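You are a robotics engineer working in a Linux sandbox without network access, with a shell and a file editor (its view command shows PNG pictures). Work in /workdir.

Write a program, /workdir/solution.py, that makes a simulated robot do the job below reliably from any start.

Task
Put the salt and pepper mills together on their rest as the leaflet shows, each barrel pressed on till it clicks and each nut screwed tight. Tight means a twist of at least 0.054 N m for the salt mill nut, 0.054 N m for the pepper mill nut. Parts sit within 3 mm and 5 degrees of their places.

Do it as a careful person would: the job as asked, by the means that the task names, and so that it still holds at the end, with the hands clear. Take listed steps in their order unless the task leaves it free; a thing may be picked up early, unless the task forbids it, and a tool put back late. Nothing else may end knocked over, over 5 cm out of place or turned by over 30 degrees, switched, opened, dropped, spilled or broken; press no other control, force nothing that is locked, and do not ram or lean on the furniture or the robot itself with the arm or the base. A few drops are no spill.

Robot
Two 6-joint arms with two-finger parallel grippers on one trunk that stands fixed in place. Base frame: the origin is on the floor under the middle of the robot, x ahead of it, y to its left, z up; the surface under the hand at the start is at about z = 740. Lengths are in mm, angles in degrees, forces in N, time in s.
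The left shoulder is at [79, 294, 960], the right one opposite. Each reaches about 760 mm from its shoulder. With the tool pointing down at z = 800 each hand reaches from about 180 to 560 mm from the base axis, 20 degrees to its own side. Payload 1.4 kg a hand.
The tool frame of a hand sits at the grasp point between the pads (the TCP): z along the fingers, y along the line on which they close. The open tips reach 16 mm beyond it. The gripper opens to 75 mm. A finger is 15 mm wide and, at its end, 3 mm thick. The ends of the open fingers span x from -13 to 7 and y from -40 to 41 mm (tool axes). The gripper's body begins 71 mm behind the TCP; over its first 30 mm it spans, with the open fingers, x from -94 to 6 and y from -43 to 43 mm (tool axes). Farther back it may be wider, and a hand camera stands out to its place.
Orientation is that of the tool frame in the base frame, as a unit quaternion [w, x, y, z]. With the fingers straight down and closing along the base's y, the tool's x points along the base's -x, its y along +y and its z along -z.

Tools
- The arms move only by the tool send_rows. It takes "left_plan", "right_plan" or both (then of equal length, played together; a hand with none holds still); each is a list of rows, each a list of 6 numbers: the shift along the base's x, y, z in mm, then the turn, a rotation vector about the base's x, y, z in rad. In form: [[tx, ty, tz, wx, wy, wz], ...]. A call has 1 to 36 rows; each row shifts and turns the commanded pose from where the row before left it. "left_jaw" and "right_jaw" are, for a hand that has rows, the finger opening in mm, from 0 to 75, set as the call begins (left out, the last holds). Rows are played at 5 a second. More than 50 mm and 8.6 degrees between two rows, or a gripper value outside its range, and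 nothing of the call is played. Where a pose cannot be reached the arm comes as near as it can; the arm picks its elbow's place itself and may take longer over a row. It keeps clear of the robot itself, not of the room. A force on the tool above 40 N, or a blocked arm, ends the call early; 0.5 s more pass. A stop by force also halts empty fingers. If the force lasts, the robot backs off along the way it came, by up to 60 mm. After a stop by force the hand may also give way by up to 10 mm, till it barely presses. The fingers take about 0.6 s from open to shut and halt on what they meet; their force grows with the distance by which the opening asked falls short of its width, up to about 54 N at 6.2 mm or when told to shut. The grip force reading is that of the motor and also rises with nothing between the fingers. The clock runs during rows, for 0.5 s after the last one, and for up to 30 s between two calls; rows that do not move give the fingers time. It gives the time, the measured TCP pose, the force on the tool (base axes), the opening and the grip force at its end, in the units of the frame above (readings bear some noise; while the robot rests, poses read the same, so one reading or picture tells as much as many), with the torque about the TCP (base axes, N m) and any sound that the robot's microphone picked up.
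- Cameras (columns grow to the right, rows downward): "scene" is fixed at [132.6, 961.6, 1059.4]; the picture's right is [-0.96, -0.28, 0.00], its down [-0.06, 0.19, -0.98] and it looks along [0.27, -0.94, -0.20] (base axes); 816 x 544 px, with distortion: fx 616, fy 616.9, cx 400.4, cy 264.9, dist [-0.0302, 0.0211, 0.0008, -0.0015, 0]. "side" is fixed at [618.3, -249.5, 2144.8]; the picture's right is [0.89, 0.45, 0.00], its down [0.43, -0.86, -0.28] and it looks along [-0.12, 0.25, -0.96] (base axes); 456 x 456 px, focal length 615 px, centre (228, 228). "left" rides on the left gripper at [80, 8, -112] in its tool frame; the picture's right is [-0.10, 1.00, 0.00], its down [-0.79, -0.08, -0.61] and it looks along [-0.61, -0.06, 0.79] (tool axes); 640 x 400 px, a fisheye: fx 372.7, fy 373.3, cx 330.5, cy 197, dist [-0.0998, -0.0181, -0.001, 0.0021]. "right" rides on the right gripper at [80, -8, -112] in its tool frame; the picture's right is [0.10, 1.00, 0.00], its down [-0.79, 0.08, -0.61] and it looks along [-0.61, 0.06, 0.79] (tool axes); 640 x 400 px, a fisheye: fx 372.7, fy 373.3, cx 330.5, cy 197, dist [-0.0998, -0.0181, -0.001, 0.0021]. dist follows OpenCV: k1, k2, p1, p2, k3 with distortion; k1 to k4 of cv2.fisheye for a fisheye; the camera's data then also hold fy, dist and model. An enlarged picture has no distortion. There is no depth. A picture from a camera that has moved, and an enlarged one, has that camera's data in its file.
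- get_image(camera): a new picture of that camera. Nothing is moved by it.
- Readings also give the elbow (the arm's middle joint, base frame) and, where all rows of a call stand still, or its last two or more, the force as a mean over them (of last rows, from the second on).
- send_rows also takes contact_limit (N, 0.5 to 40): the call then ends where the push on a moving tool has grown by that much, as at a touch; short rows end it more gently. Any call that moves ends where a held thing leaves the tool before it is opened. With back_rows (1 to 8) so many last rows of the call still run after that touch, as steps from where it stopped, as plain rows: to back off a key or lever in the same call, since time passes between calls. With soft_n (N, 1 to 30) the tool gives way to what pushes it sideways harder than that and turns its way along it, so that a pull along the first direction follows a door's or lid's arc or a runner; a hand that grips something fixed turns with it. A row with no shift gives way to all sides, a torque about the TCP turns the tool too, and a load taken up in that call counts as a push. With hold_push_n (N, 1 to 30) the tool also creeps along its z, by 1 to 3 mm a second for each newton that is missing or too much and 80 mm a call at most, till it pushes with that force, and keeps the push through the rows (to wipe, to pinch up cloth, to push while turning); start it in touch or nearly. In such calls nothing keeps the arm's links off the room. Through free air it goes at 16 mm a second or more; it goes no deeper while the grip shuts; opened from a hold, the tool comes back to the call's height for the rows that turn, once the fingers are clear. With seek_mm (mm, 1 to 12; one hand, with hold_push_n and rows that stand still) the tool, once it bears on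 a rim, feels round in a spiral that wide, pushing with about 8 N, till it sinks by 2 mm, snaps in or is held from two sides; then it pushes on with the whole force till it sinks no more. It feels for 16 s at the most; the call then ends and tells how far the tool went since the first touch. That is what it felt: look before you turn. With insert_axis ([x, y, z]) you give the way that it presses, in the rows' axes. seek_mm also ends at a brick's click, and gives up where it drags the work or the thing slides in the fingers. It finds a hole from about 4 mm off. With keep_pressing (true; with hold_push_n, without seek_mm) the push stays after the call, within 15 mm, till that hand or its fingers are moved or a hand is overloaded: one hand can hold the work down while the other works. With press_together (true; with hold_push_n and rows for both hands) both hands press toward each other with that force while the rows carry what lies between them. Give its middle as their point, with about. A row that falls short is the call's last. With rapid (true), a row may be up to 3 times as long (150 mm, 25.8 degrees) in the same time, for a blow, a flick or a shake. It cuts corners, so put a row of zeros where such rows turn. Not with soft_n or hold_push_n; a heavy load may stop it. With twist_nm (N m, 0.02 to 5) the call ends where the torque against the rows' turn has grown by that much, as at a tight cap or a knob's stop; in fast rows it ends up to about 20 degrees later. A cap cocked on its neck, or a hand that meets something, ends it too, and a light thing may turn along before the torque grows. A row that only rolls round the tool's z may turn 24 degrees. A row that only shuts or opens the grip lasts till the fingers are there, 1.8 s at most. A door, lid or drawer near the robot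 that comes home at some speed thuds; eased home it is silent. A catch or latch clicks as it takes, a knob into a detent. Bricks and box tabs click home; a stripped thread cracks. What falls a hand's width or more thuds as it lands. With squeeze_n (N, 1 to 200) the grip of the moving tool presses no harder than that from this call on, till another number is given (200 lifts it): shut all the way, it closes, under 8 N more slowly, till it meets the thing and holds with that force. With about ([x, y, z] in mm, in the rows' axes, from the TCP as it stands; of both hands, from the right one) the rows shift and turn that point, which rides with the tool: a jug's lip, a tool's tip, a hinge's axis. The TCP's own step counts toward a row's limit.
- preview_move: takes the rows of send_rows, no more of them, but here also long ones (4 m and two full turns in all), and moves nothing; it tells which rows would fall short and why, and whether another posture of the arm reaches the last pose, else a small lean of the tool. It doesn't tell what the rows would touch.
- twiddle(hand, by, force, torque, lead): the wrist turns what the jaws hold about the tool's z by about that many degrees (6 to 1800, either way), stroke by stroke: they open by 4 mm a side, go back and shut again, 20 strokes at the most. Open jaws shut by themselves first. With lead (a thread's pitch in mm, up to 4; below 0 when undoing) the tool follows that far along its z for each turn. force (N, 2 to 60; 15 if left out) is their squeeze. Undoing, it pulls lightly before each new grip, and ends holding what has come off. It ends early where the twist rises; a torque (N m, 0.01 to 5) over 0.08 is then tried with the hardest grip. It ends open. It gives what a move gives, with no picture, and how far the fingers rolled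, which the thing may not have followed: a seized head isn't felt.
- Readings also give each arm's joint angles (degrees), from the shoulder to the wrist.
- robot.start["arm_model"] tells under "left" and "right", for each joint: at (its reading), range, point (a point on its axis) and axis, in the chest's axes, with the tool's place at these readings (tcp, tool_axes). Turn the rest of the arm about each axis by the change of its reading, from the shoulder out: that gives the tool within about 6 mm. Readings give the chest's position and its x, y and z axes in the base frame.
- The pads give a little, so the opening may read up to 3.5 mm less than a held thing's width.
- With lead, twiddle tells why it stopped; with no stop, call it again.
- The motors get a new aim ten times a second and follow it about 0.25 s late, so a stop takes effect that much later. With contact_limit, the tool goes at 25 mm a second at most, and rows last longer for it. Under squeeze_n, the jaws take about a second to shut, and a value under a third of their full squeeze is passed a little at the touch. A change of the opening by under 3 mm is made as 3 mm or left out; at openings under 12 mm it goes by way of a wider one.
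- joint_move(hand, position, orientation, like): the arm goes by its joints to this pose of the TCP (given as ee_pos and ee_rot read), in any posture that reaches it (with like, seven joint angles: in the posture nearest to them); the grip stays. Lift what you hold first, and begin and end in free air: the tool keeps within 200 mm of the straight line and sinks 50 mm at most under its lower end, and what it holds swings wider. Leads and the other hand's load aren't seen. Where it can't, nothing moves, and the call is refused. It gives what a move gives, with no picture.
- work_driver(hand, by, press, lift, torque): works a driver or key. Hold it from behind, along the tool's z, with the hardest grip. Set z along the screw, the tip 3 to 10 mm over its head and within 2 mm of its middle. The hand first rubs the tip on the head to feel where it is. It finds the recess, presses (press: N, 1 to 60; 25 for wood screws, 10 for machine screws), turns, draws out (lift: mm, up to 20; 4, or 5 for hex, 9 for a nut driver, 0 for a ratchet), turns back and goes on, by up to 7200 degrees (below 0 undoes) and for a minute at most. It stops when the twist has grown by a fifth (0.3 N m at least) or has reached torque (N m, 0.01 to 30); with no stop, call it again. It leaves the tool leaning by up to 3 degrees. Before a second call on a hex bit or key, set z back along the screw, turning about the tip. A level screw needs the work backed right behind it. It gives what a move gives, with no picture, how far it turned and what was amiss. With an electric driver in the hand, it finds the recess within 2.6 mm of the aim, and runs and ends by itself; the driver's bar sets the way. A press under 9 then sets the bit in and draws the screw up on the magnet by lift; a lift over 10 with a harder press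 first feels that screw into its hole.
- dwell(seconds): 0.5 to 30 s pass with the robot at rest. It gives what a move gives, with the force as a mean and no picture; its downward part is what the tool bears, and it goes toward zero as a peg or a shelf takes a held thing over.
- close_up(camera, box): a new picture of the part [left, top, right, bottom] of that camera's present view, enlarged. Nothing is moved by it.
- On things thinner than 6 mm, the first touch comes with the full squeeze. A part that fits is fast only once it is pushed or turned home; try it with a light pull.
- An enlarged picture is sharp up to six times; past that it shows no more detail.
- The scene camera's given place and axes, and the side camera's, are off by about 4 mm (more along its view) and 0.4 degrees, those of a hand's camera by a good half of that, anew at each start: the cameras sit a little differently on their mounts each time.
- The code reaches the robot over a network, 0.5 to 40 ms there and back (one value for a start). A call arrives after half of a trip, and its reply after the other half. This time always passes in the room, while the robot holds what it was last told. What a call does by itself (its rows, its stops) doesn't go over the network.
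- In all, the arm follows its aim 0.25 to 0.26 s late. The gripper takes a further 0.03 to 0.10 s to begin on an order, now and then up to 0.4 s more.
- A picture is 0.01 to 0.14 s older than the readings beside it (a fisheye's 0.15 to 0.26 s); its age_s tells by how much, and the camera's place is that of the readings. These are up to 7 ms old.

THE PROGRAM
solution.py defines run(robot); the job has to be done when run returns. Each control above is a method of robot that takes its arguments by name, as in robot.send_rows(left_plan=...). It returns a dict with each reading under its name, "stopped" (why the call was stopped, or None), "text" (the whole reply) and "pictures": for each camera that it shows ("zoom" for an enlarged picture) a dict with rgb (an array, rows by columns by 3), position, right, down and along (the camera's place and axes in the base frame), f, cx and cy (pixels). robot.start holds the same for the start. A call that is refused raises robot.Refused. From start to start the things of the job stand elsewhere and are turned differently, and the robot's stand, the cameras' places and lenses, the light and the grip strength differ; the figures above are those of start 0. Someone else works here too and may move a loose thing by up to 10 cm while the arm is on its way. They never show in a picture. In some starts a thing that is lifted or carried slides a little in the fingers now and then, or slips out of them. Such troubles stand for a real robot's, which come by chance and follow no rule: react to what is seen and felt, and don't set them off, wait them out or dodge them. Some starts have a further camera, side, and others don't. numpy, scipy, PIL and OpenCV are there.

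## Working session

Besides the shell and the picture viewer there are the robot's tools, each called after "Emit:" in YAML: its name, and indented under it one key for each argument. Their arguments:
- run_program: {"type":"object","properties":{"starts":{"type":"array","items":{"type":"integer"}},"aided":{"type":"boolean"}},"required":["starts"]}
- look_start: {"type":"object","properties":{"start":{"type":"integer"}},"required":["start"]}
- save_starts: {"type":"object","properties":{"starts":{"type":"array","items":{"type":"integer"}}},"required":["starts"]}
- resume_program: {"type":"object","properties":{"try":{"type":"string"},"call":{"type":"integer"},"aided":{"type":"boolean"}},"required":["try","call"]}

Start 0 reads:
clock: 0.0
left_ee_pos: [336.8, 206.2, 961.0]
left_ee_rot: [0.0, 0.0, 1.0, -0.004]
left_force: [0.0, -0.2, 0.4]
left_moment: [0.0, 0.0, 0.03]
left_opening: 75.1
left_grip_force: 0.3
left_joint angles: [16.1, 13.5, 0.0, 93.7, 72.6, 89.6, 16.1]
left_elbow: [139.1, 277.1, 1217.1]
right_ee_pos: [304.4, -136.4, 960.5]
right_ee_rot: [-0.002, -0.001, 1.0, 0.0]
right_force: [0.0, 0.5, 0.2]
right_moment: [-0.01, -0.03, -0.01]
right_opening: 75.1
right_grip_force: 0.1
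right_joint angles: [29.6, 13.3, 0.0, 94.2, 72.7, 89.9, 29.4]
right_elbow: [130.0, -259.9, 1217.0]
chest position: [-0.2, 0.1, 959.9]
chest axes: [[1.0, 0.0, 0.0], [0.0, 1.0, 0.0], [0.0, 0.0, 1.0]]
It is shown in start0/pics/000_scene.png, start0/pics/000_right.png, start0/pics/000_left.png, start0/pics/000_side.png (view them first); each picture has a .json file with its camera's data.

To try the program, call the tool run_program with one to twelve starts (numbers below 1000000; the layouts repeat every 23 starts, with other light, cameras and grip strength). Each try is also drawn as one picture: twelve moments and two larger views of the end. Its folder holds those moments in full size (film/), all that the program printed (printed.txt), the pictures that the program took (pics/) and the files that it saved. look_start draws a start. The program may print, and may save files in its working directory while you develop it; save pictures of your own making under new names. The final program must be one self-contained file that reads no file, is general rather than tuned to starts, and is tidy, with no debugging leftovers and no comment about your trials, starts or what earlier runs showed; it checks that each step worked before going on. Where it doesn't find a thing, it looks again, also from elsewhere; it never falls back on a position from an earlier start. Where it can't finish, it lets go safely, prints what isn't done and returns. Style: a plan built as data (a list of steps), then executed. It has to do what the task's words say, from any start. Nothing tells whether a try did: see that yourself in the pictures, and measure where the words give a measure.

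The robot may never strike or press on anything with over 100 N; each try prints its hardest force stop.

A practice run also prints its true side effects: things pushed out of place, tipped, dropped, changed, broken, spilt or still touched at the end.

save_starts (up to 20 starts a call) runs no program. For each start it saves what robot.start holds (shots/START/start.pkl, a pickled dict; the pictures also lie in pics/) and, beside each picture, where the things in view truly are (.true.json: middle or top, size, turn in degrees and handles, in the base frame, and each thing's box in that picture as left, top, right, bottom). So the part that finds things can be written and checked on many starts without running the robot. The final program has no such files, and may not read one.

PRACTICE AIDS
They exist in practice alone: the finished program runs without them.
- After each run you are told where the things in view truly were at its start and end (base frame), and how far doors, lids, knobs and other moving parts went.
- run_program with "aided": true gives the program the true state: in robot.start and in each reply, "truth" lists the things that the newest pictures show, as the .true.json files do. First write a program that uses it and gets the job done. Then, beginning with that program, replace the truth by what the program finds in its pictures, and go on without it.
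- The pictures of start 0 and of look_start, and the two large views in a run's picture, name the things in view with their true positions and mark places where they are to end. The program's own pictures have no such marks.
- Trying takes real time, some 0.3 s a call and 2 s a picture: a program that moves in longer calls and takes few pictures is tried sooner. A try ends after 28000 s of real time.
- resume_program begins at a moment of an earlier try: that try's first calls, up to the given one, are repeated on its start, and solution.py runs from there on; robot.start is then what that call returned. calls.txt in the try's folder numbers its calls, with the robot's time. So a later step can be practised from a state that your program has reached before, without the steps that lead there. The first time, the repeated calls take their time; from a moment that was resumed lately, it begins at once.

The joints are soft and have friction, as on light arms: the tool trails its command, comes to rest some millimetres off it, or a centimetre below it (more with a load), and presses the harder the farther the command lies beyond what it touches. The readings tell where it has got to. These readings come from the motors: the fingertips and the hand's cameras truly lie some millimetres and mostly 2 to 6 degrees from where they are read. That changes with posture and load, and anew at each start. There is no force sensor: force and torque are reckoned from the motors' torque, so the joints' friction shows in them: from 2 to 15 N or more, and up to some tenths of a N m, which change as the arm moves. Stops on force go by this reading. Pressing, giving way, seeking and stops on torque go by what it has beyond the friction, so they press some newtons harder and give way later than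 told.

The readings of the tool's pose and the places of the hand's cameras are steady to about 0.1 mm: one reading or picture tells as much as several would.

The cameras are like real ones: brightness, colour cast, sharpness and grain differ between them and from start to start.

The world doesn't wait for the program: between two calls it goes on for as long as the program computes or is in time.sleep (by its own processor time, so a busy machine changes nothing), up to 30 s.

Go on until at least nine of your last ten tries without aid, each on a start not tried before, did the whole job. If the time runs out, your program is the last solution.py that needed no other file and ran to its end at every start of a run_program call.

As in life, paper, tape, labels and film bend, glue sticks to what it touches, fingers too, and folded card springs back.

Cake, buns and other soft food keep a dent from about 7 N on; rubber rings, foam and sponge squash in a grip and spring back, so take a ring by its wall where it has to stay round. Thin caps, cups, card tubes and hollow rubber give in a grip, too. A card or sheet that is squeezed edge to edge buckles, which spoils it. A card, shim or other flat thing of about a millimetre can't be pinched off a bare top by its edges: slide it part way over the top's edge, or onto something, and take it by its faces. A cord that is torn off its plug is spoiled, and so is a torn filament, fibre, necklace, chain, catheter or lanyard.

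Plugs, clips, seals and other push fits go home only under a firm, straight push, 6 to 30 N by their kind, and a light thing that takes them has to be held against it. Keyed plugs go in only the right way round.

```bash
cd /workdir; ls -laR . | head -60; nproc; free -g; python3 -c "import cv2, numpy, scipy; print(cv2.__version__, numpy.__version__, scipy.__version__)"
```

```text
.:
total 16
drwxr-xr-x  4 agent agent 4096 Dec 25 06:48 .
drwxr-xr-x 22 root  root  4096 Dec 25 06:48 ..
drwxr-xr-x  2 agent agent 4096 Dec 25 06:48 pics
drwxr-xr-x  3 agent agent 4096 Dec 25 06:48 start0

./pics:
total 8
drwxr-xr-x 2 agent agent 4096 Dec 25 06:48 .
drwxr-xr-x 4 agent agent 4096 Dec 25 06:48 ..

./start0:
total 12
drwxr-xr-x 3 agent agent 4096 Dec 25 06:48 .
drwxr-xr-x 4 agent agent 4096 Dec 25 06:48 ..
drwxr-xr-x 2 agent agent 4096 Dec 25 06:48 pics

./start0/pics:
total 1780
drwxr-xr-x 2 agent agent   4096 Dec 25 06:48 .
drwxr-xr-x 3 agent agent   4096 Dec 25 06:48 ..
-rw-r--r-- 1 agent agent    272 Jan  1  1970 000_left.json
-rw-r--r-- 1 agent agent 347336 Jan  1  1970 000_left.png
-rw-r--r-- 1 agent agent    273 Jan  1  1970 000_right.json
-rw-r--r-- 1 agent agent 353128 Jan  1  1970 000_right.png
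-rw-r--r-- 1 agent agent    275 Jan  1  1970 000_scene.json
-rw-r--r-- 1 agent agent 739351 Jan  1  1970 000_scene.png
-rw-r--r-- 1 agent agent    196 Jan  1  1970 000_side.json
-rw-r--r-- 1 agent agent 350900 Jan  1  1970 000_side.png
2
               total        used        free      shared  buff/cache   available
Mem:               3           0           3           0           0           3
Swap:              0           0           0
4.12.0 2.3.5 1.16.1
```

View /workdir/start0/pics/000_scene.png

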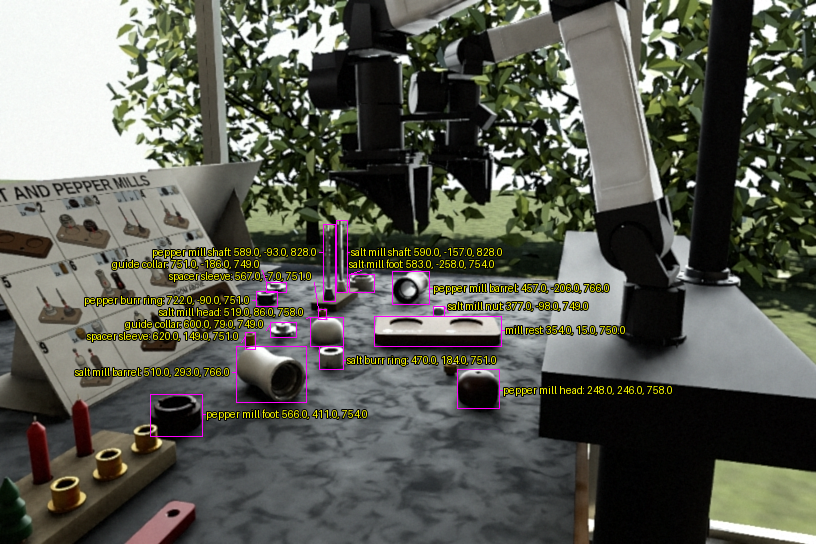

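View /workdir/start0/pics/000_right.png

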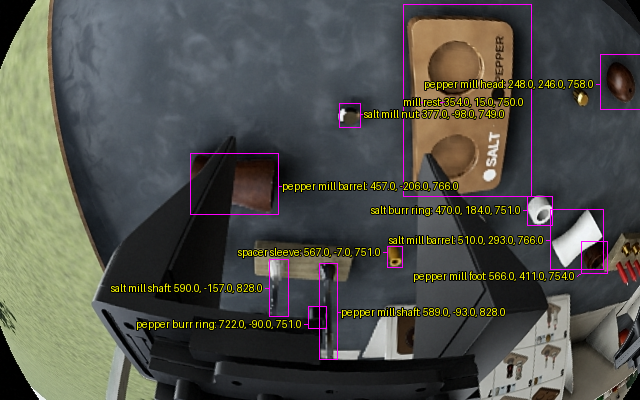

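View /workdir/start0/pics/000_left.png

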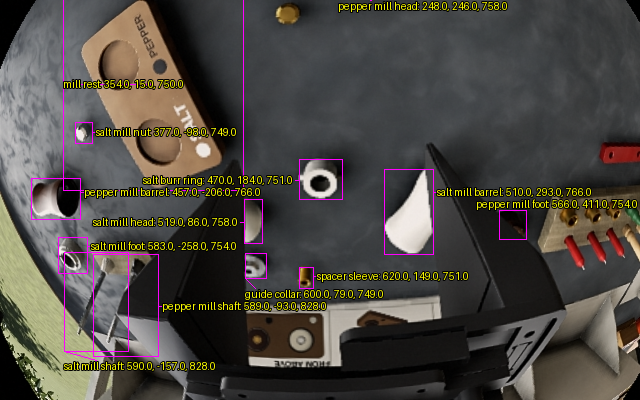

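View /workdir/start0/pics/000_side.png

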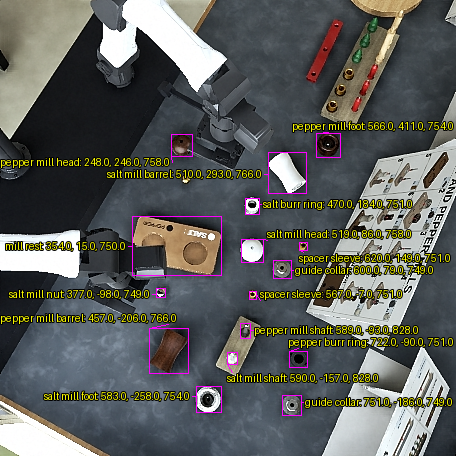

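```bash
cd /workdir; cat start0/pics/*.json; cat > solution.py <<'E'
import numpy as np, pickle
def run(robot):
    s=robot.start
    for k,v in s.items():
        if k!='pictures': print(k, v)
    for c,p in s['pictures'].items():
        print(c,{k:v for k,v in p.items() if k!='rgb'})
    print([m for m in dir(robot) if not m.startswith('_')])
    r=robot.close_up(camera='scene',box=[0,160,260,420])
    print(r['text'])
    r=robot.close_up(camera='scene',box=[0,170,130,300])
    r=robot.close_up(camera='scene',box=[100,170,230,300])
    r=robot.close_up(camera='scene',box=[0,280,150,420])
    r=robot.close_up(camera='scene',box=[220,210,380,370])
    r=robot.close_up(camera='side',box=[300,140,456,340])
    r=robot.close_up(camera='side',box=[320,330,456,456])
    r=robot.close_up(camera='left',box=[230,280,460,400])
E
```

```text
{"position": [257.8, 214.9, 1073.4], "right": [0.0982, 0.9952, -0.0055], "down": [0.7866, -0.0742, 0.613], "along": [0.6096, -0.0645, -0.79], "f": 372.7, "cx": 330.5, "cy": 197.0, "fy": 373.3, "dist": [-0.0998, -0.0181, -0.001, 0.0021], "model": "fisheye", "age_s": 0.218}{"position": [224.1, -144.1, 1073.7], "right": [-0.0989, 0.9951, 0.002], "down": [0.7892, 0.0772, 0.6093], "along": [0.6062, 0.0619, -0.7929], "f": 372.7, "cx": 330.5, "cy": 197.0, "fy": 373.3, "dist": [-0.0998, -0.0181, -0.001, 0.0021], "model": "fisheye", "age_s": 0.224}{"position": [132.6, 961.6, 1059.4], "right": [-0.9599, -0.2804, 0.0], "down": [-0.0559, 0.1915, -0.9799], "along": [0.2748, -0.9406, -0.1995], "f": 616.0, "cx": 400.4, "cy": 264.9, "fy": 616.9, "dist": [-0.0302, 0.0211, 0.0008, -0.0015, 0], "model": "radial", "age_s": 0.05}{"position": [618.3, -249.5, 2144.8], "right": [0.8925, 0.4511, 0.0], "down": [0.4336, -0.8579, -0.2756], "along": [-0.1243, 0.2459, -0.9613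], "f": 615.0, "cx": 228.0, "cy": 228.0, "age_s": 0.039}
```

Emit:
run_program:
  starts: [0]
  aided: true

```text
start 0: the program ran to its end; ended at 0 s after 8 calls; force stops 0; side effects: none; picture: runs/001_start0/film.png
truly, at the start (base frame, mm): mill rest middle [354.0, 15.0, 750.0], turned -165.0 degrees; salt mill foot middle [583.0, -258.0, 754.0], turned -120.0 degrees; salt mill shaft middle [590.0, -157.0, 828.0], turned -90.0 degrees; salt burr ring middle [470.0, 184.0, 751.0], turned 86.0 degrees; spacer sleeve middle [567.0, -7.0, 751.0], turned 97.0 degrees; guide collar middle [751.0, -186.0, 749.0], turned 84.0 degrees; salt mill head middle [519.0, 86.0, 758.0], turned 162.0 degrees; pepper mill foot middle [566.0, 411.0, 754.0], turned -169.0 degrees; pepper mill shaft middle [589.0, -93.0, 828.0], turned -65.0 degrees; pepper burr ring middle [722.0, -90.0, 751.0], turned 174.0 degrees; spacer sleeve middle [620.0, 149.0, 751.0], turned -43.0 degrees; guide collar middle [600.0, 79.0, 749.0], turned -129.0 degrees; pepper mill head middle [248.0, 246.0, 758.0], turned 40.0 degrees; salt mill barrel middle [510.0, 293.0, 766.0], turned -31.0 degrees; salt mill nut middle [377.0, -98.0, 749.0], turned -57.0 degrees; pepper mill barrel middle [457.0, -206.0, 766.0], turned -91.0 degrees
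truly, at the end (base frame, mm): mill rest middle [354.0, 15.0, 750.0], turned -165.0 degrees; salt mill foot middle [583.0, -258.0, 754.0], turned -120.0 degrees; salt mill shaft middle [590.0, -157.0, 828.0], turned -90.0 degrees; salt burr ring middle [470.0, 184.0, 751.0], turned 86.0 degrees; spacer sleeve middle [567.0, -7.0, 751.0], turned 97.0 degrees; guide collar middle [751.0, -186.0, 749.0], turned 84.0 degrees; salt mill head middle [519.0, 86.0, 758.0], turned 162.0 degrees; pepper mill foot middle [566.0, 411.0, 754.0], turned -169.0 degrees; pepper mill shaft middle [589.0, -93.0, 828.0], turned -65.0 degrees; pepper burr ring middle [722.0, -90.0, 751.0], turned 174.0 degrees; spacer sleeve middle [620.0, 149.0, 751.0], turned -43.0 degrees; guide collar middle [600.0, 79.0, 749.0], turned -129.0 degrees; pepper mill head middle [248.0, 246.0, 758.0], turned 40.0 degrees; salt mill barrel middle [510.0, 293.0, 766.0], turned -31.0 degrees; salt mill nut middle [377.0, -98.0, 749.0], turned -57.0 degrees; pepper mill barrel middle [457.0, -206.0, 766.0], turned -91.0 degrees
118.0]], 'point': [[60.0, 300.0, -40.9], [79.2, 294.4, 0.0], [79.2, 294.4, 0.0], [138.6, 277.3, 256.7], [380.5, 207.4, 241.4], [418.6, 196.4, 167.5], [380.7, 207.1, 132.1]], 'axis': [[0.0, 0.0, -1.0], [0.2774, 0.9607, 0.0], [0.0, 0.0, 0.0], [0.2774, 0.9607, 0.0], [0.2774, 0.9607, 0.0], [0.9607, -0.2774, 0.0024], [-0.0005, 0.007, 1.0]], 'slides': [False, False, False, False, False, False, False], 'tcp': [336.8, 206.2, 1.0], 'tool_axes': [[-1.0, 0.0002, -0.0005], [0.0002, 1.0, -0.007], [0.0005, -0.007, -1.0]]}, 'right': {'at': [29.56, 13.27, 0.0, 94.2, 72.72, 89.86, 29.43], 'range': [[-148.0, 173.0], [-88.0, 118.0], [0.0, 0.0], [2.0, 175.0], [-88.0, 88.0], [2.0, 178.0], [-118.0, 118.0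]], 'point': [[60.0, -300.0, -40.9], [77.4, -290.1, 0.0], [77.4, -290.1, 0.0], [130.1, -260.2, 256.9], [349.1, -136.0, 240.6], [383.2, -116.7, 166.5], [348.7, -136.2, 131.3]], 'axis': [[0.0, 0.0, 1.0], [-0.4933, 0.8699, 0.0], [0.0, 0.0, 0.0], [-0.4933, 0.8699, 0.0], [-0.4933, 0.8699, 0.0], [-0.8699, -0.4933, 0.0033], [-0.0041, 0.0005, -1.0]], 'slides': [False, False, False, False, False, False, False], 'tcp': [304.2, -136.2, 0.5], 'tool_axes': [[-1.0, -0.0021, 0.0041], [-0.0021, 1.0, 0.0005], [-0.0041, 0.0005, -1.0]]}}
scene {'position': array([ 132.6,  961.6, 1059.4]), 'right': array([-0.9599, -0.2804,  0.    ]), 'down': array([-0.0559,  0.1915, -0.9799]), 'along': array([ 0.2748, -0.9406, -0.1995]), 'f': 616.0, 'cx': 400.4, 'cy': 264.9, 'fy': 616.9, 'dist': array([-0.0302,  0.0211,  0.0008, -0.0015,  0.    ]), 'model': 'radial', 'age_s': 0.05}
right {'position': array([ 224.1, -144.1, 1073.7]), 'right': array([-0.0989,  0.9951,  0.002 ]), 'down': array([0.7892, 0.0772, 0.6093]), 'along': array([ 0.6062,  0.0619, -0.7929]), 'f': 372.7, 'cx': 330.5, 'cy': 197.0, 'fy': 373.3, 'dist': array([-0.0998, -0.0181, -0.001 ,  0.0021]), 'model': 'fisheye', 'age_s': 0.224}
left {'position': array([ 257.8,  214.9, 1073.4]), 'right': array([ 0.0982,  0.9952, -0.0055]), 'down': array([ 0.7866, -0.0742,  0.613 ]), 'along': array([ 0.6096, -0.0645, -0.79  ]), 'f': 372.7, 'cx': 330.5, 'cy': 197.0, 'fy': 373.3, 'dist': array([-0.0998, -0.0181, -0.001 ,  0.0021]), 'model': 'fisheye', 'age_s': 0.218}
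side {'position': array([ 618.3, -249.5, 2144.8]), 'right': array([0.8925, 0.4511, 0.    ]), 'down': array([ 0.4336, -0.8579, -0.2756]), 'along': array([-0.1243,  0.2459, -0.9613]), 'f': 615.0, 'cx': 228.0, 'cy': 228.0, 'age_s': 0.039}
['Refused', 'start']
2.07 times; it has an f, cx and cy of its own
```

Emit:
save_starts:
  starts: [0,1,2,3,4,5,6,7,8,9,10,11,12,13,14,15,16,17,18,19]

```text
shots/0: start.pkl, pics/000_scene.true.json, pics/000_right.true.json, pics/000_left.true.json, pics/000_side.true.json
shots/1: start.pkl, pics/000_scene.true.json, pics/000_right.true.json, pics/000_left.true.json, pics/000_side.true.json
shots/2: start.pkl, pics/000_scene.true.json, pics/000_right.true.json, pics/000_left.true.json, pics/000_side.true.json
shots/3: start.pkl, pics/000_scene.true.json, pics/000_right.true.json, pics/000_left.true.json, pics/000_side.true.json
shots/4: start.pkl, pics/000_scene.true.json, pics/000_right.true.json, pics/000_left.true.json, pics/000_side.true.json
shots/5: start.pkl, pics/000_scene.true.json, pics/000_right.true.json, pics/000_left.true.json, pics/000_side.true.json
shots/6: start.pkl, pics/000_scene.true.json, pics/000_right.true.json, pics/000_left.true.json, pics/000_side.true.json
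shots/7: start.pkl, pics/000_scene.true.json, pics/000_right.true.json, pics/000_left.true.json, pics/000_side.true.json
shots/8: start.pkl, pics/000_scene.true.json, pics/000_right.true.json, pics/000_left.true.json, pics/000_side.true.json
shots/9: start.pkl, pics/000_scene.true.json, pics/000_right.true.json, pics/000_left.true.json, pics/000_side.true.json
shots/10: start.pkl, pics/000_scene.true.json, pics/000_right.true.json, pics/000_left.true.json, pics/000_side.true.json
shots/11: start.pkl, pics/000_scene.true.json, pics/000_right.true.json, pics/000_left.true.json, pics/000_side.true.json
shots/12: start.pkl, pics/000_scene.true.json, pics/000_right.true.json, pics/000_left.true.json, pics/000_side.true.json
shots/13: start.pkl, pics/000_scene.true.json, pics/000_right.true.json, pics/000_left.true.json, pics/000_side.true.json
shots/14: start.pkl, pics/000_scene.true.json, pics/000_right.true.json, pics/000_left.true.json, pics/000_side.true.json
shots/15: start.pkl, pics/000_scene.true.json, pics/000_right.true.json, pics/000_left.true.json, pics/000_side.true.json
shots/16: start.pkl, pics/000_scene.true.json, pics/000_right.true.json, pics/000_left.true.json, pics/000_side.true.json
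shots/17: start.pkl, pics/000_scene.true.json, pics/000_right.true.json, pics/000_left.true.json, pics/000_side.true.json
shots/18: start.pkl, pics/000_scene.true.json, pics/000_right.true.json, pics/000_left.true.json, pics/000_side.true.json
shots/19: start.pkl, pics/000_scene.true.json, pics/000_right.true.json, pics/000_left.true.json, pics/000_side.true.json
```

```bash
cd /workdir; ls -R runs/001_start0; cat runs/001_start0/calls.txt; head -c 9000 runs/001_start0/printed.txt; cat shots/0/pics/000_side.true.json; ls shots/*/pics | grep -c side.png
```

```text
runs/001_start0:
calls.txt
film
film.png
pics
printed.txt
solution.py

runs/001_start0/film:
00_0s.png
01_0s.png
02_0s.png
03_0s.png
04_0s.png
05_0s.png
06_0s.png
07_0s.png
08_0s.png
09_0s.png
10_0s.png
11_0s.png

runs/001_start0/pics:
000_left.json
000_left.png
000_right.json
000_right.png
000_scene.json
000_scene.png
000_side.json
000_side.png
001_zoom.json
001_zoom.png
002_zoom.json
002_zoom.png
003_zoom.json
003_zoom.png
004_zoom.json
004_zoom.png
005_zoom.json
005_zoom.png
006_zoom.json
006_zoom.png
007_zoom.json
007_zoom.png
008_zoom.json
008_zoom.png
1 0.0 s close_up
2 0.1 s close_up
3 0.1 s close_up
4 0.1 s close_up
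5 0.1 s close_up
6 0.2 s close_up
7 0.2 s close_up
8 0.2 s close_up
stopped None
text clock: 0.0
left_ee_pos: [336.8, 206.2, 961.0]
left_ee_rot: [0.0, 0.0, 1.0, -0.004]
left_force: [0.0, -0.2, 0.4]
left_moment: [0.0, 0.0, 0.03]
left_opening: 75.1
left_grip_force: 0.3
left_joint angles: [16.1, 13.5, 0.0, 93.7, 72.6, 89.6, 16.1]
left_elbow: [139.1, 277.1, 1217.1]
right_ee_pos: [304.4, -136.4, 960.5]
right_ee_rot: [-0.002, -0.001, 1.0, 0.0]
right_force: [0.0, 0.5, 0.2]
right_moment: [-0.01, -0.03, -0.01]
right_opening: 75.1
right_grip_force: 0.1
right_joint angles: [29.6, 13.3, 0.0, 94.2, 72.7, 89.9, 29.4]
right_elbow: [130.0, -259.9, 1217.0]
chest position: [-0.2, 0.1, 959.9]
chest axes: [[1.0, 0.0, 0.0], [0.0, 1.0, 0.0], [0.0, 0.0, 1.0]]
clock 0.0
left_ee_pos [336.8, 206.2, 961.0]
left_ee_rot [0.0, 0.0, 1.0, -0.004]
left_force [0.0, -0.2, 0.4]
left_moment [0.0, 0.0, 0.03]
left_opening 75.1
left_grip_force 0.3
left_joint angles [16.1, 13.5, 0.0, 93.7, 72.6, 89.6, 16.1]
left_elbow [139.1, 277.1, 1217.1]
right_ee_pos [304.4, -136.4, 960.5]
right_ee_rot [-0.002, -0.001, 1.0, 0.0]
right_force [0.0, 0.5, 0.2]
right_moment [-0.01, -0.03, -0.01]
right_opening 75.1
right_grip_force 0.1
right_joint angles [29.6, 13.3, 0.0, 94.2, 72.7, 89.9, 29.4]
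right_elbow [130.0, -259.9, 1217.0]
chest position [-0.2, 0.1, 959.9]
chest axes [[1.0, 0.0, 0.0], [0.0, 1.0, 0.0], [0.0, 0.0, 1.0]]
truth [{'name': 'mill rest', 'centre': [354.0, 15.0, 750.0], 'size': [200.0, 104.0, 20.0], 'yaw': -165.0, 'tilt': 0, 'foot_top_z': [740.0, 760.0]}, {'name': 'salt mill foot', 'centre': [583.0, -258.0, 754.0], 'size': [53.0, 53.0, 28.0], 'yaw': -120.0, 'tilt': 0, 'foot_top_z': [740.0, 768.0]}, {'name': 'salt mill shaft', 'centre': [590.0, -157.0, 828.0], 'size': [23.0, 23.0, 150.0], 'yaw': -90.0, 'tilt': 0, 'foot_top_z': [753.0, 903.0]}, {'name': 'salt burr ring', 'centre': [470.0, 184.0, 751.0], 'size': [43.0, 33.0, 22.0], 'yaw': 86.0, 'tilt': 0, 'foot_top_z': [740.0, 762.0]}, {'name': 'spacer sleeve', 'centre': [567.0, -7.0, 751.0], 'size': [14.0, 14.0, 22.0], 'yaw': 97.0, 'tilt': 0, 'foot_top_z': [740.0, 762.0]}, {'name': 'guide collar', 'centre': [751.0, -186.0, 749.0], 'size': [41.0, 41.0, 19.0], 'yaw': 84.0, 'tilt': 0, 'foot_top_z': [740.0, 759.0]}, {'name': 'salt mill head', 'centre': [519.0, 86.0, 758.0], 'size': [52.0, 52.0, 36.0], 'yaw': 162.0, 'tilt': 0, 'foot_top_z': [740.0, 776.0]}, {'name': 'pepper mill foot', 'centre': [566.0, 411.0, 754.0], 'size': [53.0, 53.0, 28.0], 'yaw': -169.0, 'tilt': 0, 'foot_top_z': [740.0, 768.0]}, {'name': 'pepper mill shaft', 'centre': [589.0, -93.0, 828.0], 'size': [23.0, 23.0, 150.0], 'yaw': -65.0, 'tilt': 0, 'foot_top_z': [753.0, 903.0]}, {'name': 'pepper burr ring', 'centre': [722.0, -90.0, 751.0], 'size': [43.0, 33.0, 22.0], 'yaw': 174.0, 'tilt': 0, 'foot_top_z': [740.0, 762.0]}, {'name': 'spacer sleeve', 'centre': [620.0, 149.0, 751.0], 'size': [14.0, 14.0, 22.0], 'yaw': -43.0, 'tilt': 0, 'foot_top_z': [740.0, 762.0]}, {'name': 'guide collar', 'centre': [600.0, 79.0, 749.0], 'size': [41.0, 41.0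, 19.0], 'yaw': -129.0, 'tilt': 0, 'foot_top_z': [740.0, 759.0]}, {'name': 'pepper mill head', 'centre': [248.0, 246.0, 758.0], 'size': [52.0, 52.0, 36.0], 'yaw': 40.0, 'tilt': 0, 'foot_top_z': [740.0, 776.0]}, {'name': 'salt mill barrel', 'centre': [510.0, 293.0, 766.0], 'size': [53.0, 53.0, 84.0], 'yaw': -31.0, 'tilt': 92, 'foot_top_z': [738.0, 793.0]}, {'name': 'salt mill nut', 'centre': [377.0, -98.0, 749.0], 'size': [20.0, 20.0, 18.0], 'yaw': -57.0, 'tilt': 0, 'foot_top_z': [740.0, 758.0]}, {'name': 'pepper mill barrel', 'centre': [457.0, -206.0, 766.0], 'size': [53.0, 53.0, 84.0], 'yaw': -91.0, 'tilt': 92, 'foot_top_z': [738.0, 793.0]}]
arm_model {'left': {'at': [16.11, 13.55, 0.0, 93.69, 72.62, 89.63, 16.1], 'range': [[-148.0, 173.0], [-88.0, 118.0], [0.0, 0.0], [2.0, 175.0], [-88.0, 88.0], [2.0, 178.0], [-118.0, 118.0]], 'point': [[60.0, 300.0, -40.9], [79.2, 294.4, 0.0], [79.2, 294.4, 0.0], [138.6, 277.3, 256.7], [380.5, 207.4, 241.4], [418.6, 196.4, 167.5], [380.7, 207.1, 132.1]], 'axis': [[0.0, 0.0, -1.0], [0.2774, 0.9607, 0.0], [0.0, 0.0, 0.0], [0.2774, 0.9607, 0.0], [0.2774, 0.9607, 0.0], [0.9607, -0.2774, 0.0024], [-0.0005, 0.007, 1.0]], 'slides': [False, False, False, False, False, False, False], 'tcp': [336.8, 206.2, 1.0], 'tool_axes': [[-1.0, 0.0002, -0.0005], [0.0002, 1.0, -0.007], [0.0005, -0.007, -1.0]]}, 'right': {'at': [29.56, 13.27, 0.0, 94.2, 72.72, 89.86, 29.43], 'range': [[-148.0, 173.0], [-88.0, 118.0], [0.0, 0.0], [2.0, 175.0], [-88.0, 88.0], [2.0, 178.0], [-118.0, 118.0]], 'point': [[60.0, -300.0, -40.9], [77.4, -290.1, 0.0], [77.4, -290.1, 0.0], [130.1, -260.2, 256.9], [349.1, -136.0, 240.6], [383.2, -116.7, 166.5], [348.7, -136.2, 131.3]], 'axis': [[0.0, 0.0, 1.0], [-0.4933, 0.8699, 0.0], [0.0, 0.0, 0.0], [-0.4933, 0.8699, 0.0], [-0.4933, 0.8699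, 0.0], [-0.8699, -0.4933, 0.0033], [-0.0041, 0.0005, -1.0]], 'slides': [False, False, False, False, False, False, False], 'tcp': [304.2, -136.2, 0.5], 'tool_axes': [[-1.0, -0.0021, 0.0041], [-0.0021, 1.0, 0.0005], [-0.0041, 0.0005, -1.0]]}}
scene {'position': array([ 132.6,  961.6, 1059.4]), 'right': array([-0.9599, -0.2804,  0.    ]), 'down': array([-0.0559,  0.1915, -0.9799]), 'along': array([ 0.2748, -0.9406, -0.1995]), 'f': 616.0, 'cx': 400.4, 'cy': 264.9, 'fy': 616.9, 'dist': array([-0.0302,  0.0211,  0.0008, -0.0015,  0.    ]), 'model': 'radial', 'age_s': 0.05}
right {'position': array([ 224.1, -144.1, 1073.7]), 'right': array([-0.0989,  0.9951,  0.002 ]), 'down': array([0.7892, 0.0772, 0.6093]), 'along': array([ 0.6062,  0.0619, -0.7929]), 'f': 372.7, 'cx': 330.5, 'cy': 197.0, 'fy': 373.3, 'dist': array([-0.0998, -0.0181, -0.001 ,  0.0021]), 'model': 'fisheye', 'age_s': 0.224}
left {'position': array([ 257.8,  214.9, 1073.4]), 'right': array([ 0.0982,  0.9952, -0.0055]), 'down': array([ 0.7866, -0.0742,  0.613 ]), 'along': array([ 0.6096, -0.0645, -0.79  ]), 'f': 372.7, 'cx': 330.5, 'cy': 197.0, 'fy': 373.3, 'dist': array([-0.0998, -0.0181, -0.001 ,  0.0021]), 'model': 'fisheye', 'age_s': 0.218}
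side {'position': array([ 618.3, -249.5, 2144.8]), 'right': array([0.8925, 0.4511, 0.    ]), 'down': array([ 0.4336, -0.8579, -0.2756]), 'along': array([-0.1243,  0.2459, -0.9613]), 'f': 615.0, 'cx': 228.0, 'cy': 228.0, 'age_s': 0.039}
['Refused', 'start']
2.07 times; it has an f, cx and cy of its own
{"time_s": 0.0, "things": [{"name": "mill rest", "centre": [354.0, 15.0, 750.0], "size": [200.0, 104.0, 20.0], "yaw": -165.0, "tilt": 0, "foot_top_z": [740.0, 760.0], "box": [132, 216, 221, 275]}, {"name": "salt mill foot", "centre": [583.0, -258.0, 754.0], "size": [53.0, 53.0, 28.0], "yaw": -120.0, "tilt": 0, "foot_top_z": [740.0, 768.0], "box": [196, 386, 221, 412]}, {"name": "salt mill shaft", "centre": [590.0, -157.0, 828.0], "size": [23.0, 23.0, 150.0], "yaw": -90.0, "tilt": 0, "foot_top_z": [753.0, 903.0], "box": [227, 352, 237, 364]}, {"name": "salt burr ring", "centre": [470.0, 184.0, 751.0], "size": [43.0, 33.0, 22.0], "yaw": 86.0, "tilt": 0, "foot_top_z": [740.0, 762.0], "box": [245, 198, 259, 214]}, {"name": "spacer sleeve", "centre": [567.0, -7.0, 751.0], "size": [14.0, 14.0, 22.0], "yaw": 97.0, "tilt": 0, "foot_top_z": [740.0, 762.0], "box": [249, 291, 256, 299]}, {"name": "guide collar", "centre": [751.0, -186.0, 749.0], "size": [41.0, 41.0, 19.0], "yaw": 84.0, "tilt": 0, "foot_top_z": [740.0, 759.0], "box": [282, 395, 301, 415]}, {"name": "salt mill head", "centre": [519.0, 86.0, 758.0], "size": [52.0, 52.0, 36.0], "yaw": 162.0, "tilt": 0, "foot_top_z": [740.0, 776.0], "box": [241, 239, 263, 262]}, {"name": "pepper mill foot", "centre": [566.0, 411.0, 754.0], "size": [53.0, 53.0, 28.0], "yaw": -169.0, "tilt": 0, "foot_top_z": [740.0, 768.0], "box": [316, 133, 340, 157]}, {"name": "pepper mill shaft", "centre": [589.0, -93.0, 828.0], "size": [23.0, 23.0, 150.0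], "yaw": -65.0, "tilt": 0, "foot_top_z": [753.0, 903.0], "box": [240, 323, 250, 338]}, {"name": "pepper burr ring", "centre": [722.0, -90.0, 751.0], "size": [43.0, 33.0, 22.0], "yaw": 174.0, "tilt": 0, "foot_top_z": [740.0, 762.0], "box": [289, 351, 307, 367]}, {"name": "spacer sleeve", "centre": [620.0, 149.0, 751.0], "size": [14.0, 14.0, 22.0], "yaw": -43.0, "tilt": 0, "foot_top_z": [740.0, 762.0], "box": [299, 242, 307, 250]}, {"name": "guide collar", "centre": [600.0, 79.0, 749.0], "size": [41.0, 41.0, 19.0], "yaw": -129.0, "tilt": 0, "foot_top_z": [740.0, 759.0], "box": [273, 260, 291, 278]}, {"name": "pepper mill head", "centre": [248.0, 246.0, 758.0], "size": [52.0, 52.0, 36.0], "yaw": 40.0, "tilt": 0, "foot_top_z": [740.0, 776.0], "box": [171, 134, 192, 156]}, {"name": "salt mill barrel", "centre": [510.0, 293.0, 766.0], "size": [53.0, 53.0, 84.0], "yaw": -31.0, "tilt": 92, "foot_top_z": [738.0, 793.0], "box": [268, 152, 306, 193]}, {"name": "salt mill nut", "centre": [377.0, -98.0, 749.0], "size": [20.0, 20.0, 18.0], "yaw": -57.0, "tilt": 0, "foot_top_z": [740.0, 758.0], "box": [156, 288, 165, 297]}, {"name": "pepper mill barrel", "centre": [457.0, -206.0, 766.0], "size": [53.0, 53.0, 84.0], "yaw": -91.0, "tilt": 92, "foot_top_z": [738.0, 793.0], "box": [149, 328, 188, 373]}]}20
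```

View /workdir/runs/001_start0/pics/001_zoom.png

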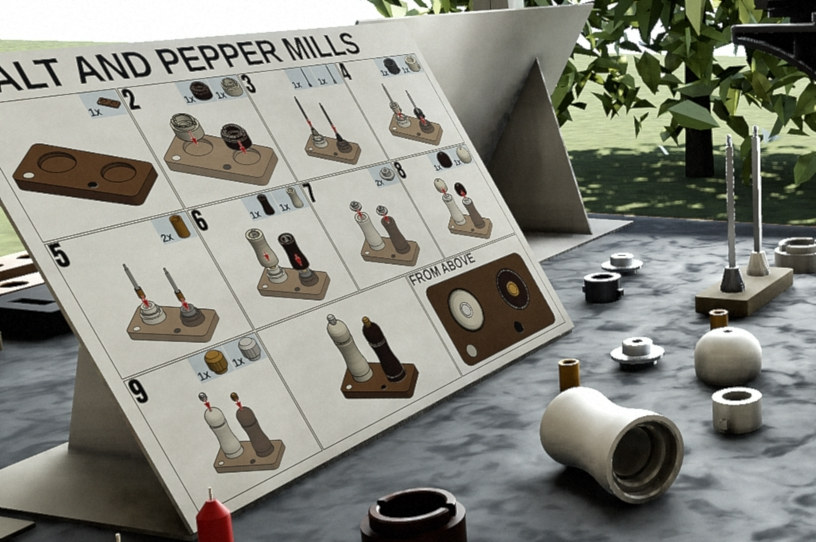

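View /workdir/runs/001_start0/pics/005_zoom.png

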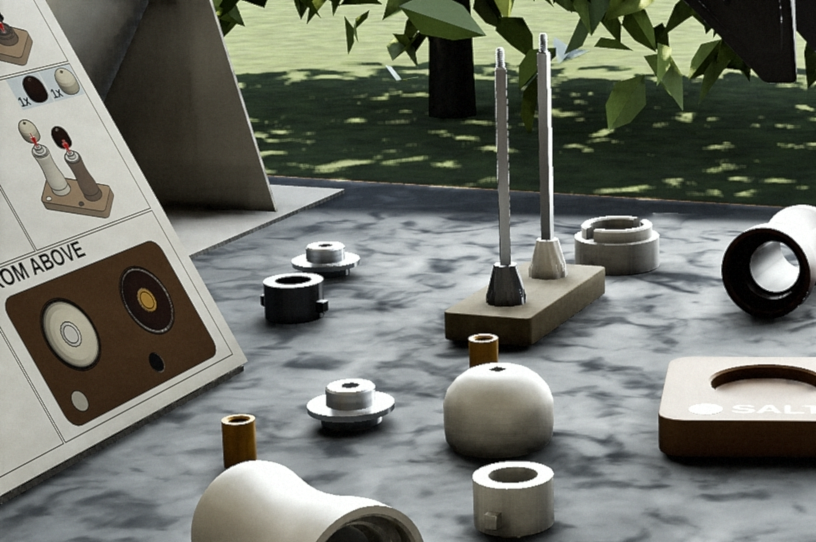

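View /workdir/runs/001_start0/pics/006_zoom.png

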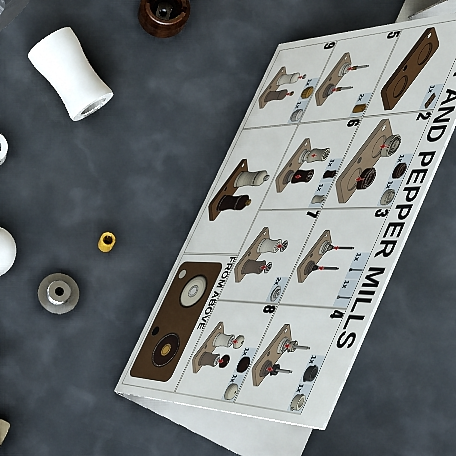

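View /workdir/runs/001_start0/pics/008_zoom.png

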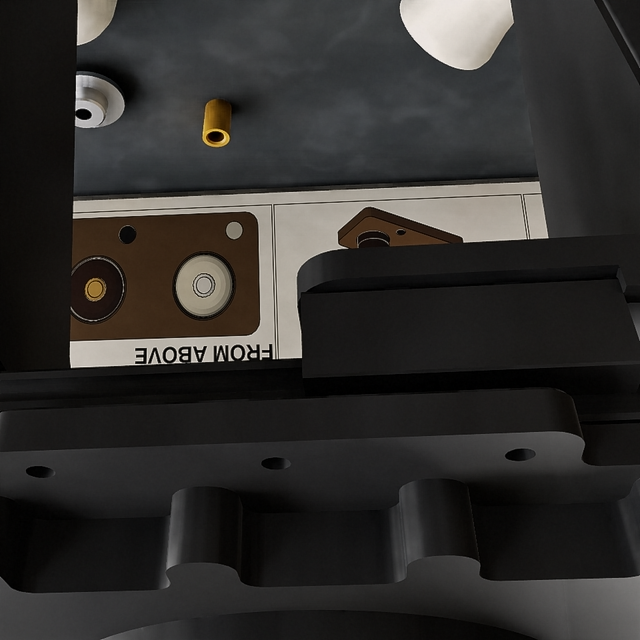

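```bash
cd /workdir; for i in $(seq 0 19); do echo $i $(ls shots/$i/pics | grep png); done; python3 - <<'E'
import cv2, numpy as np, os
ims=[]
for i in range(1,13):
    im=cv2.imread(f'shots/{i}/pics/000_scene.png'); im=cv2.resize(im,(612,408)); cv2.putText(im,str(i),(5,25),0,1,(0,255,255),2); ims.append(im)
cv2.imwrite('pics/m1.png',np.vstack([np.hstack(ims[i*3:i*3+3]) for i in range(4)]))
E
```

```text
0 000_left.png 000_right.png 000_scene.png 000_side.png
1 000_left.png 000_right.png 000_scene.png 000_side.png
2 000_left.png 000_right.png 000_scene.png 000_side.png
3 000_left.png 000_right.png 000_scene.png 000_side.png
4 000_left.png 000_right.png 000_scene.png 000_side.png
5 000_left.png 000_right.png 000_scene.png 000_side.png
6 000_left.png 000_right.png 000_scene.png 000_side.png
7 000_left.png 000_right.png 000_scene.png 000_side.png
8 000_left.png 000_right.png 000_scene.png 000_side.png
9 000_left.png 000_right.png 000_scene.png 000_side.png
10 000_left.png 000_right.png 000_scene.png 000_side.png
11 000_left.png 000_right.png 000_scene.png 000_side.png
12 000_left.png 000_right.png 000_scene.png 000_side.png
13 000_left.png 000_right.png 000_scene.png 000_side.png
14 000_left.png 000_right.png 000_scene.png 000_side.png
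15 000_left.png 000_right.png 000_scene.png 000_side.png
16 000_left.png 000_right.png 000_scene.png 000_side.png
17 000_left.png 000_right.png 000_scene.png 000_side.png
18 000_left.png 000_right.png 000_scene.png 000_side.png
19 000_left.png 000_right.png 000_scene.png 000_side.png
```

View /workdir/pics/m1.png

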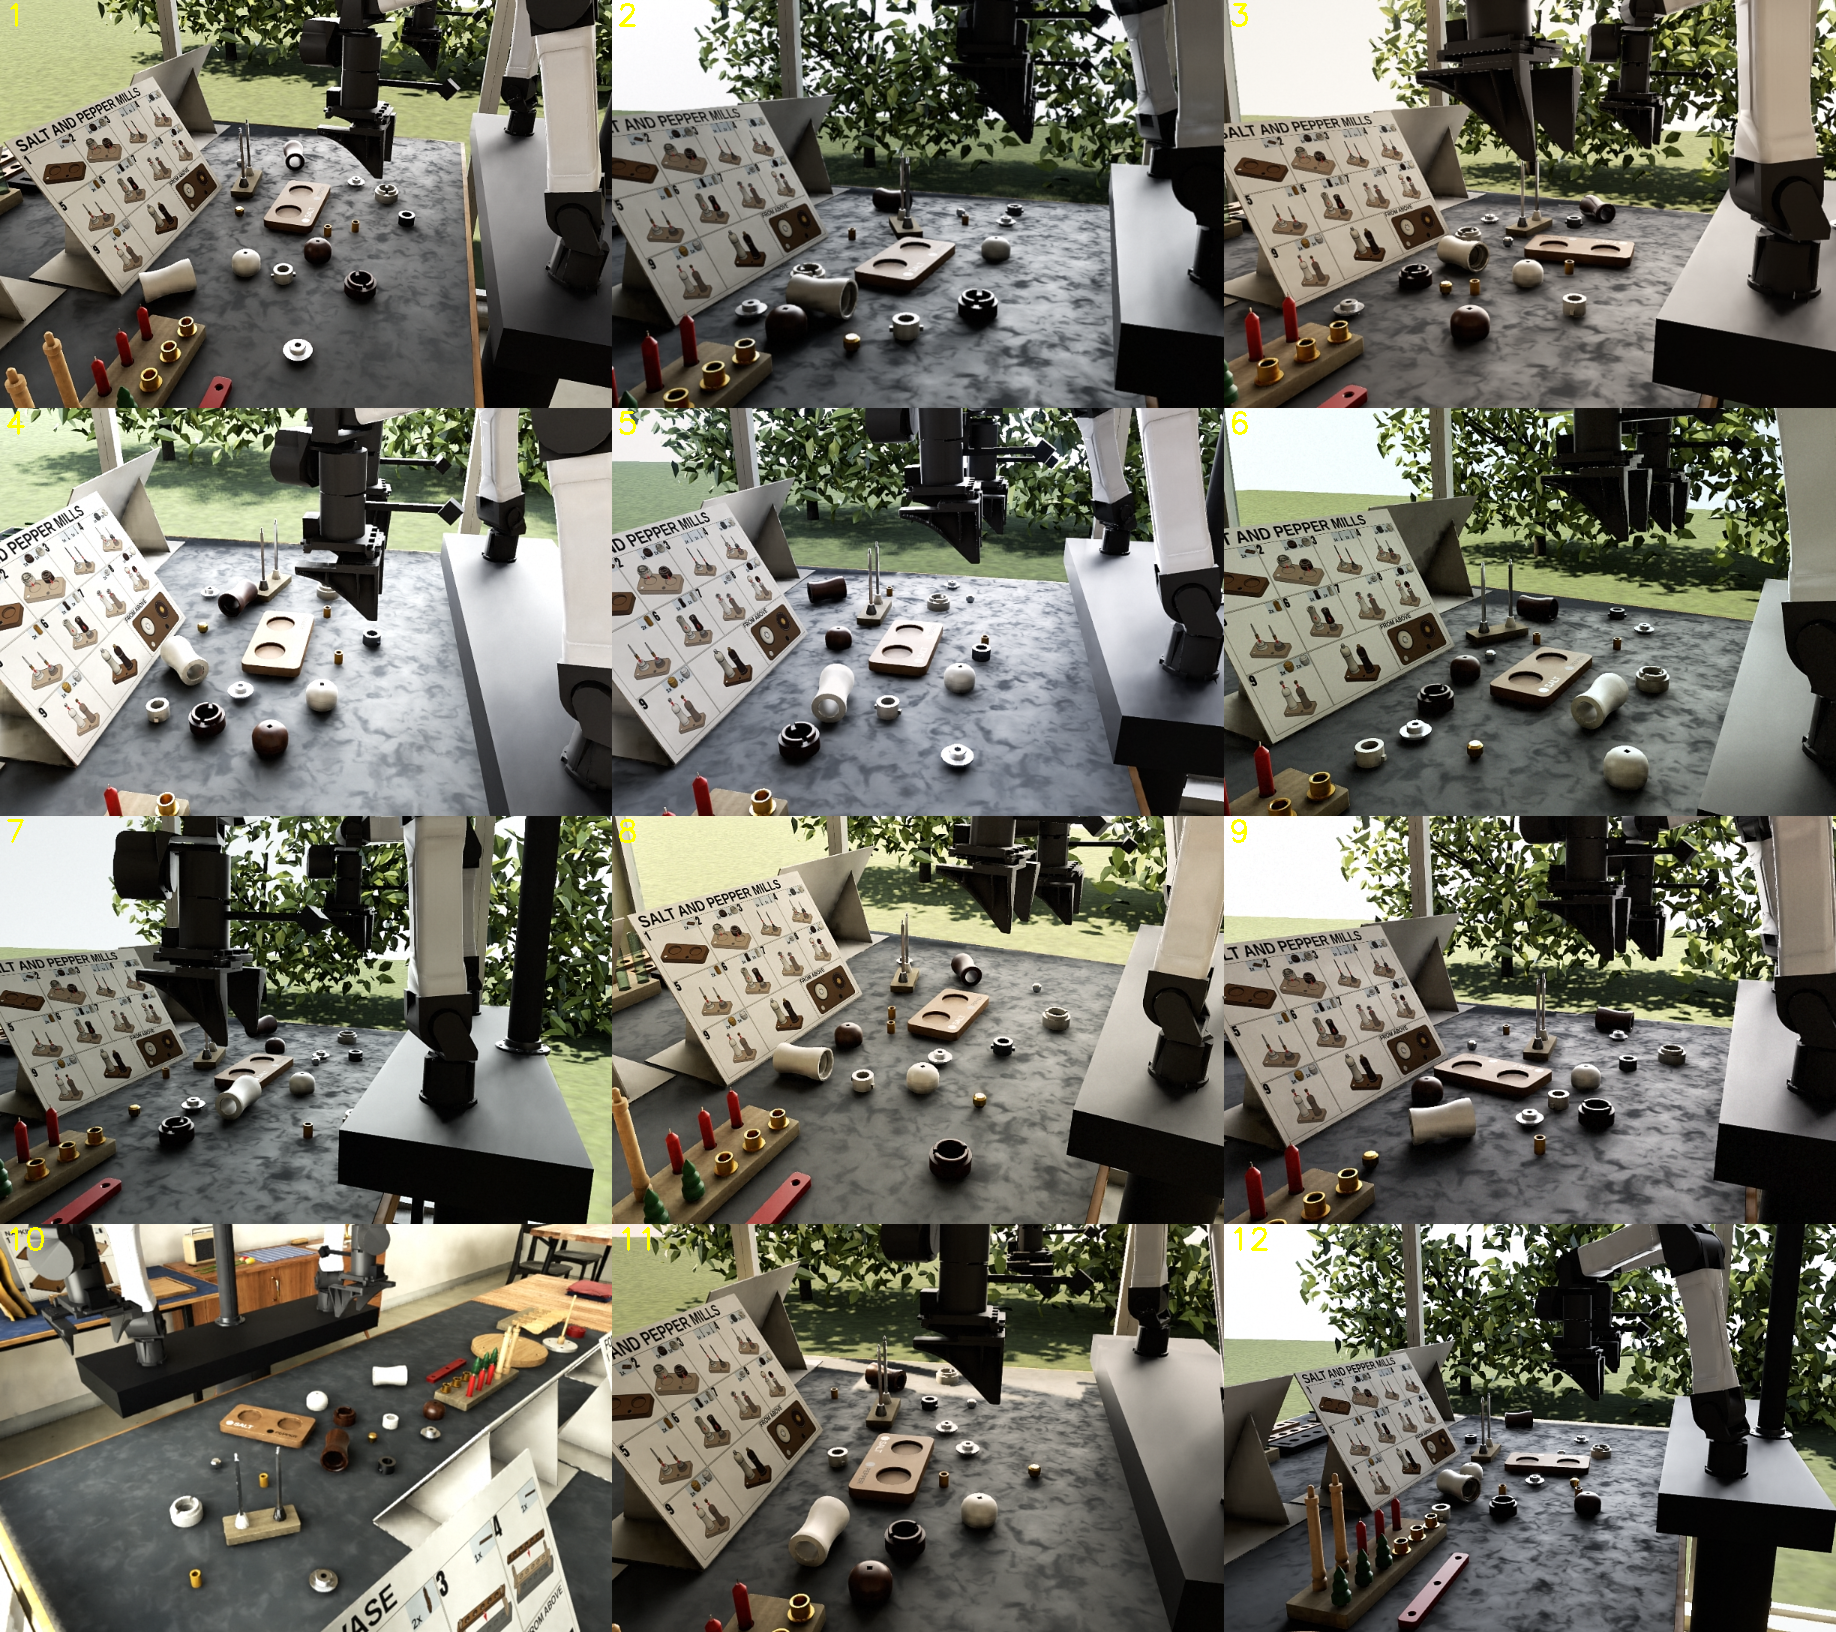

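Emit:
save_starts:
  starts: [20,21,22,23,24,25,26,27,28,29,30,31,32,33]

```text
shots/20: start.pkl, pics/000_scene.true.json, pics/000_right.true.json, pics/000_left.true.json, pics/000_side.true.json
shots/21: start.pkl, pics/000_scene.true.json, pics/000_right.true.json, pics/000_left.true.json, pics/000_side.true.json
shots/22: start.pkl, pics/000_scene.true.json, pics/000_right.true.json, pics/000_left.true.json, pics/000_side.true.json
shots/23: start.pkl, pics/000_scene.true.json, pics/000_right.true.json, pics/000_left.true.json, pics/000_side.true.json
shots/24: start.pkl, pics/000_scene.true.json, pics/000_right.true.json, pics/000_left.true.json, pics/000_side.true.json
shots/25: start.pkl, pics/000_scene.true.json, pics/000_right.true.json, pics/000_left.true.json, pics/000_side.true.json
shots/26: start.pkl, pics/000_scene.true.json, pics/000_right.true.json, pics/000_left.true.json, pics/000_side.true.json
shots/27: start.pkl, pics/000_scene.true.json, pics/000_right.true.json, pics/000_left.true.json, pics/000_side.true.json
shots/28: start.pkl, pics/000_scene.true.json, pics/000_right.true.json, pics/000_left.true.json, pics/000_side.true.json
shots/29: start.pkl, pics/000_scene.true.json, pics/000_right.true.json, pics/000_left.true.json, pics/000_side.true.json
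shots/30: start.pkl, pics/000_scene.true.json, pics/000_right.true.json, pics/000_left.true.json, pics/000_side.true.json
shots/31: start.pkl, pics/000_scene.true.json, pics/000_right.true.json, pics/000_left.true.json, pics/000_side.true.json
shots/32: start.pkl, pics/000_scene.true.json, pics/000_right.true.json, pics/000_left.true.json, pics/000_side.true.json
shots/33: start.pkl, pics/000_scene.true.json, pics/000_right.true.json, pics/000_left.true.json, pics/000_side.true.json
```

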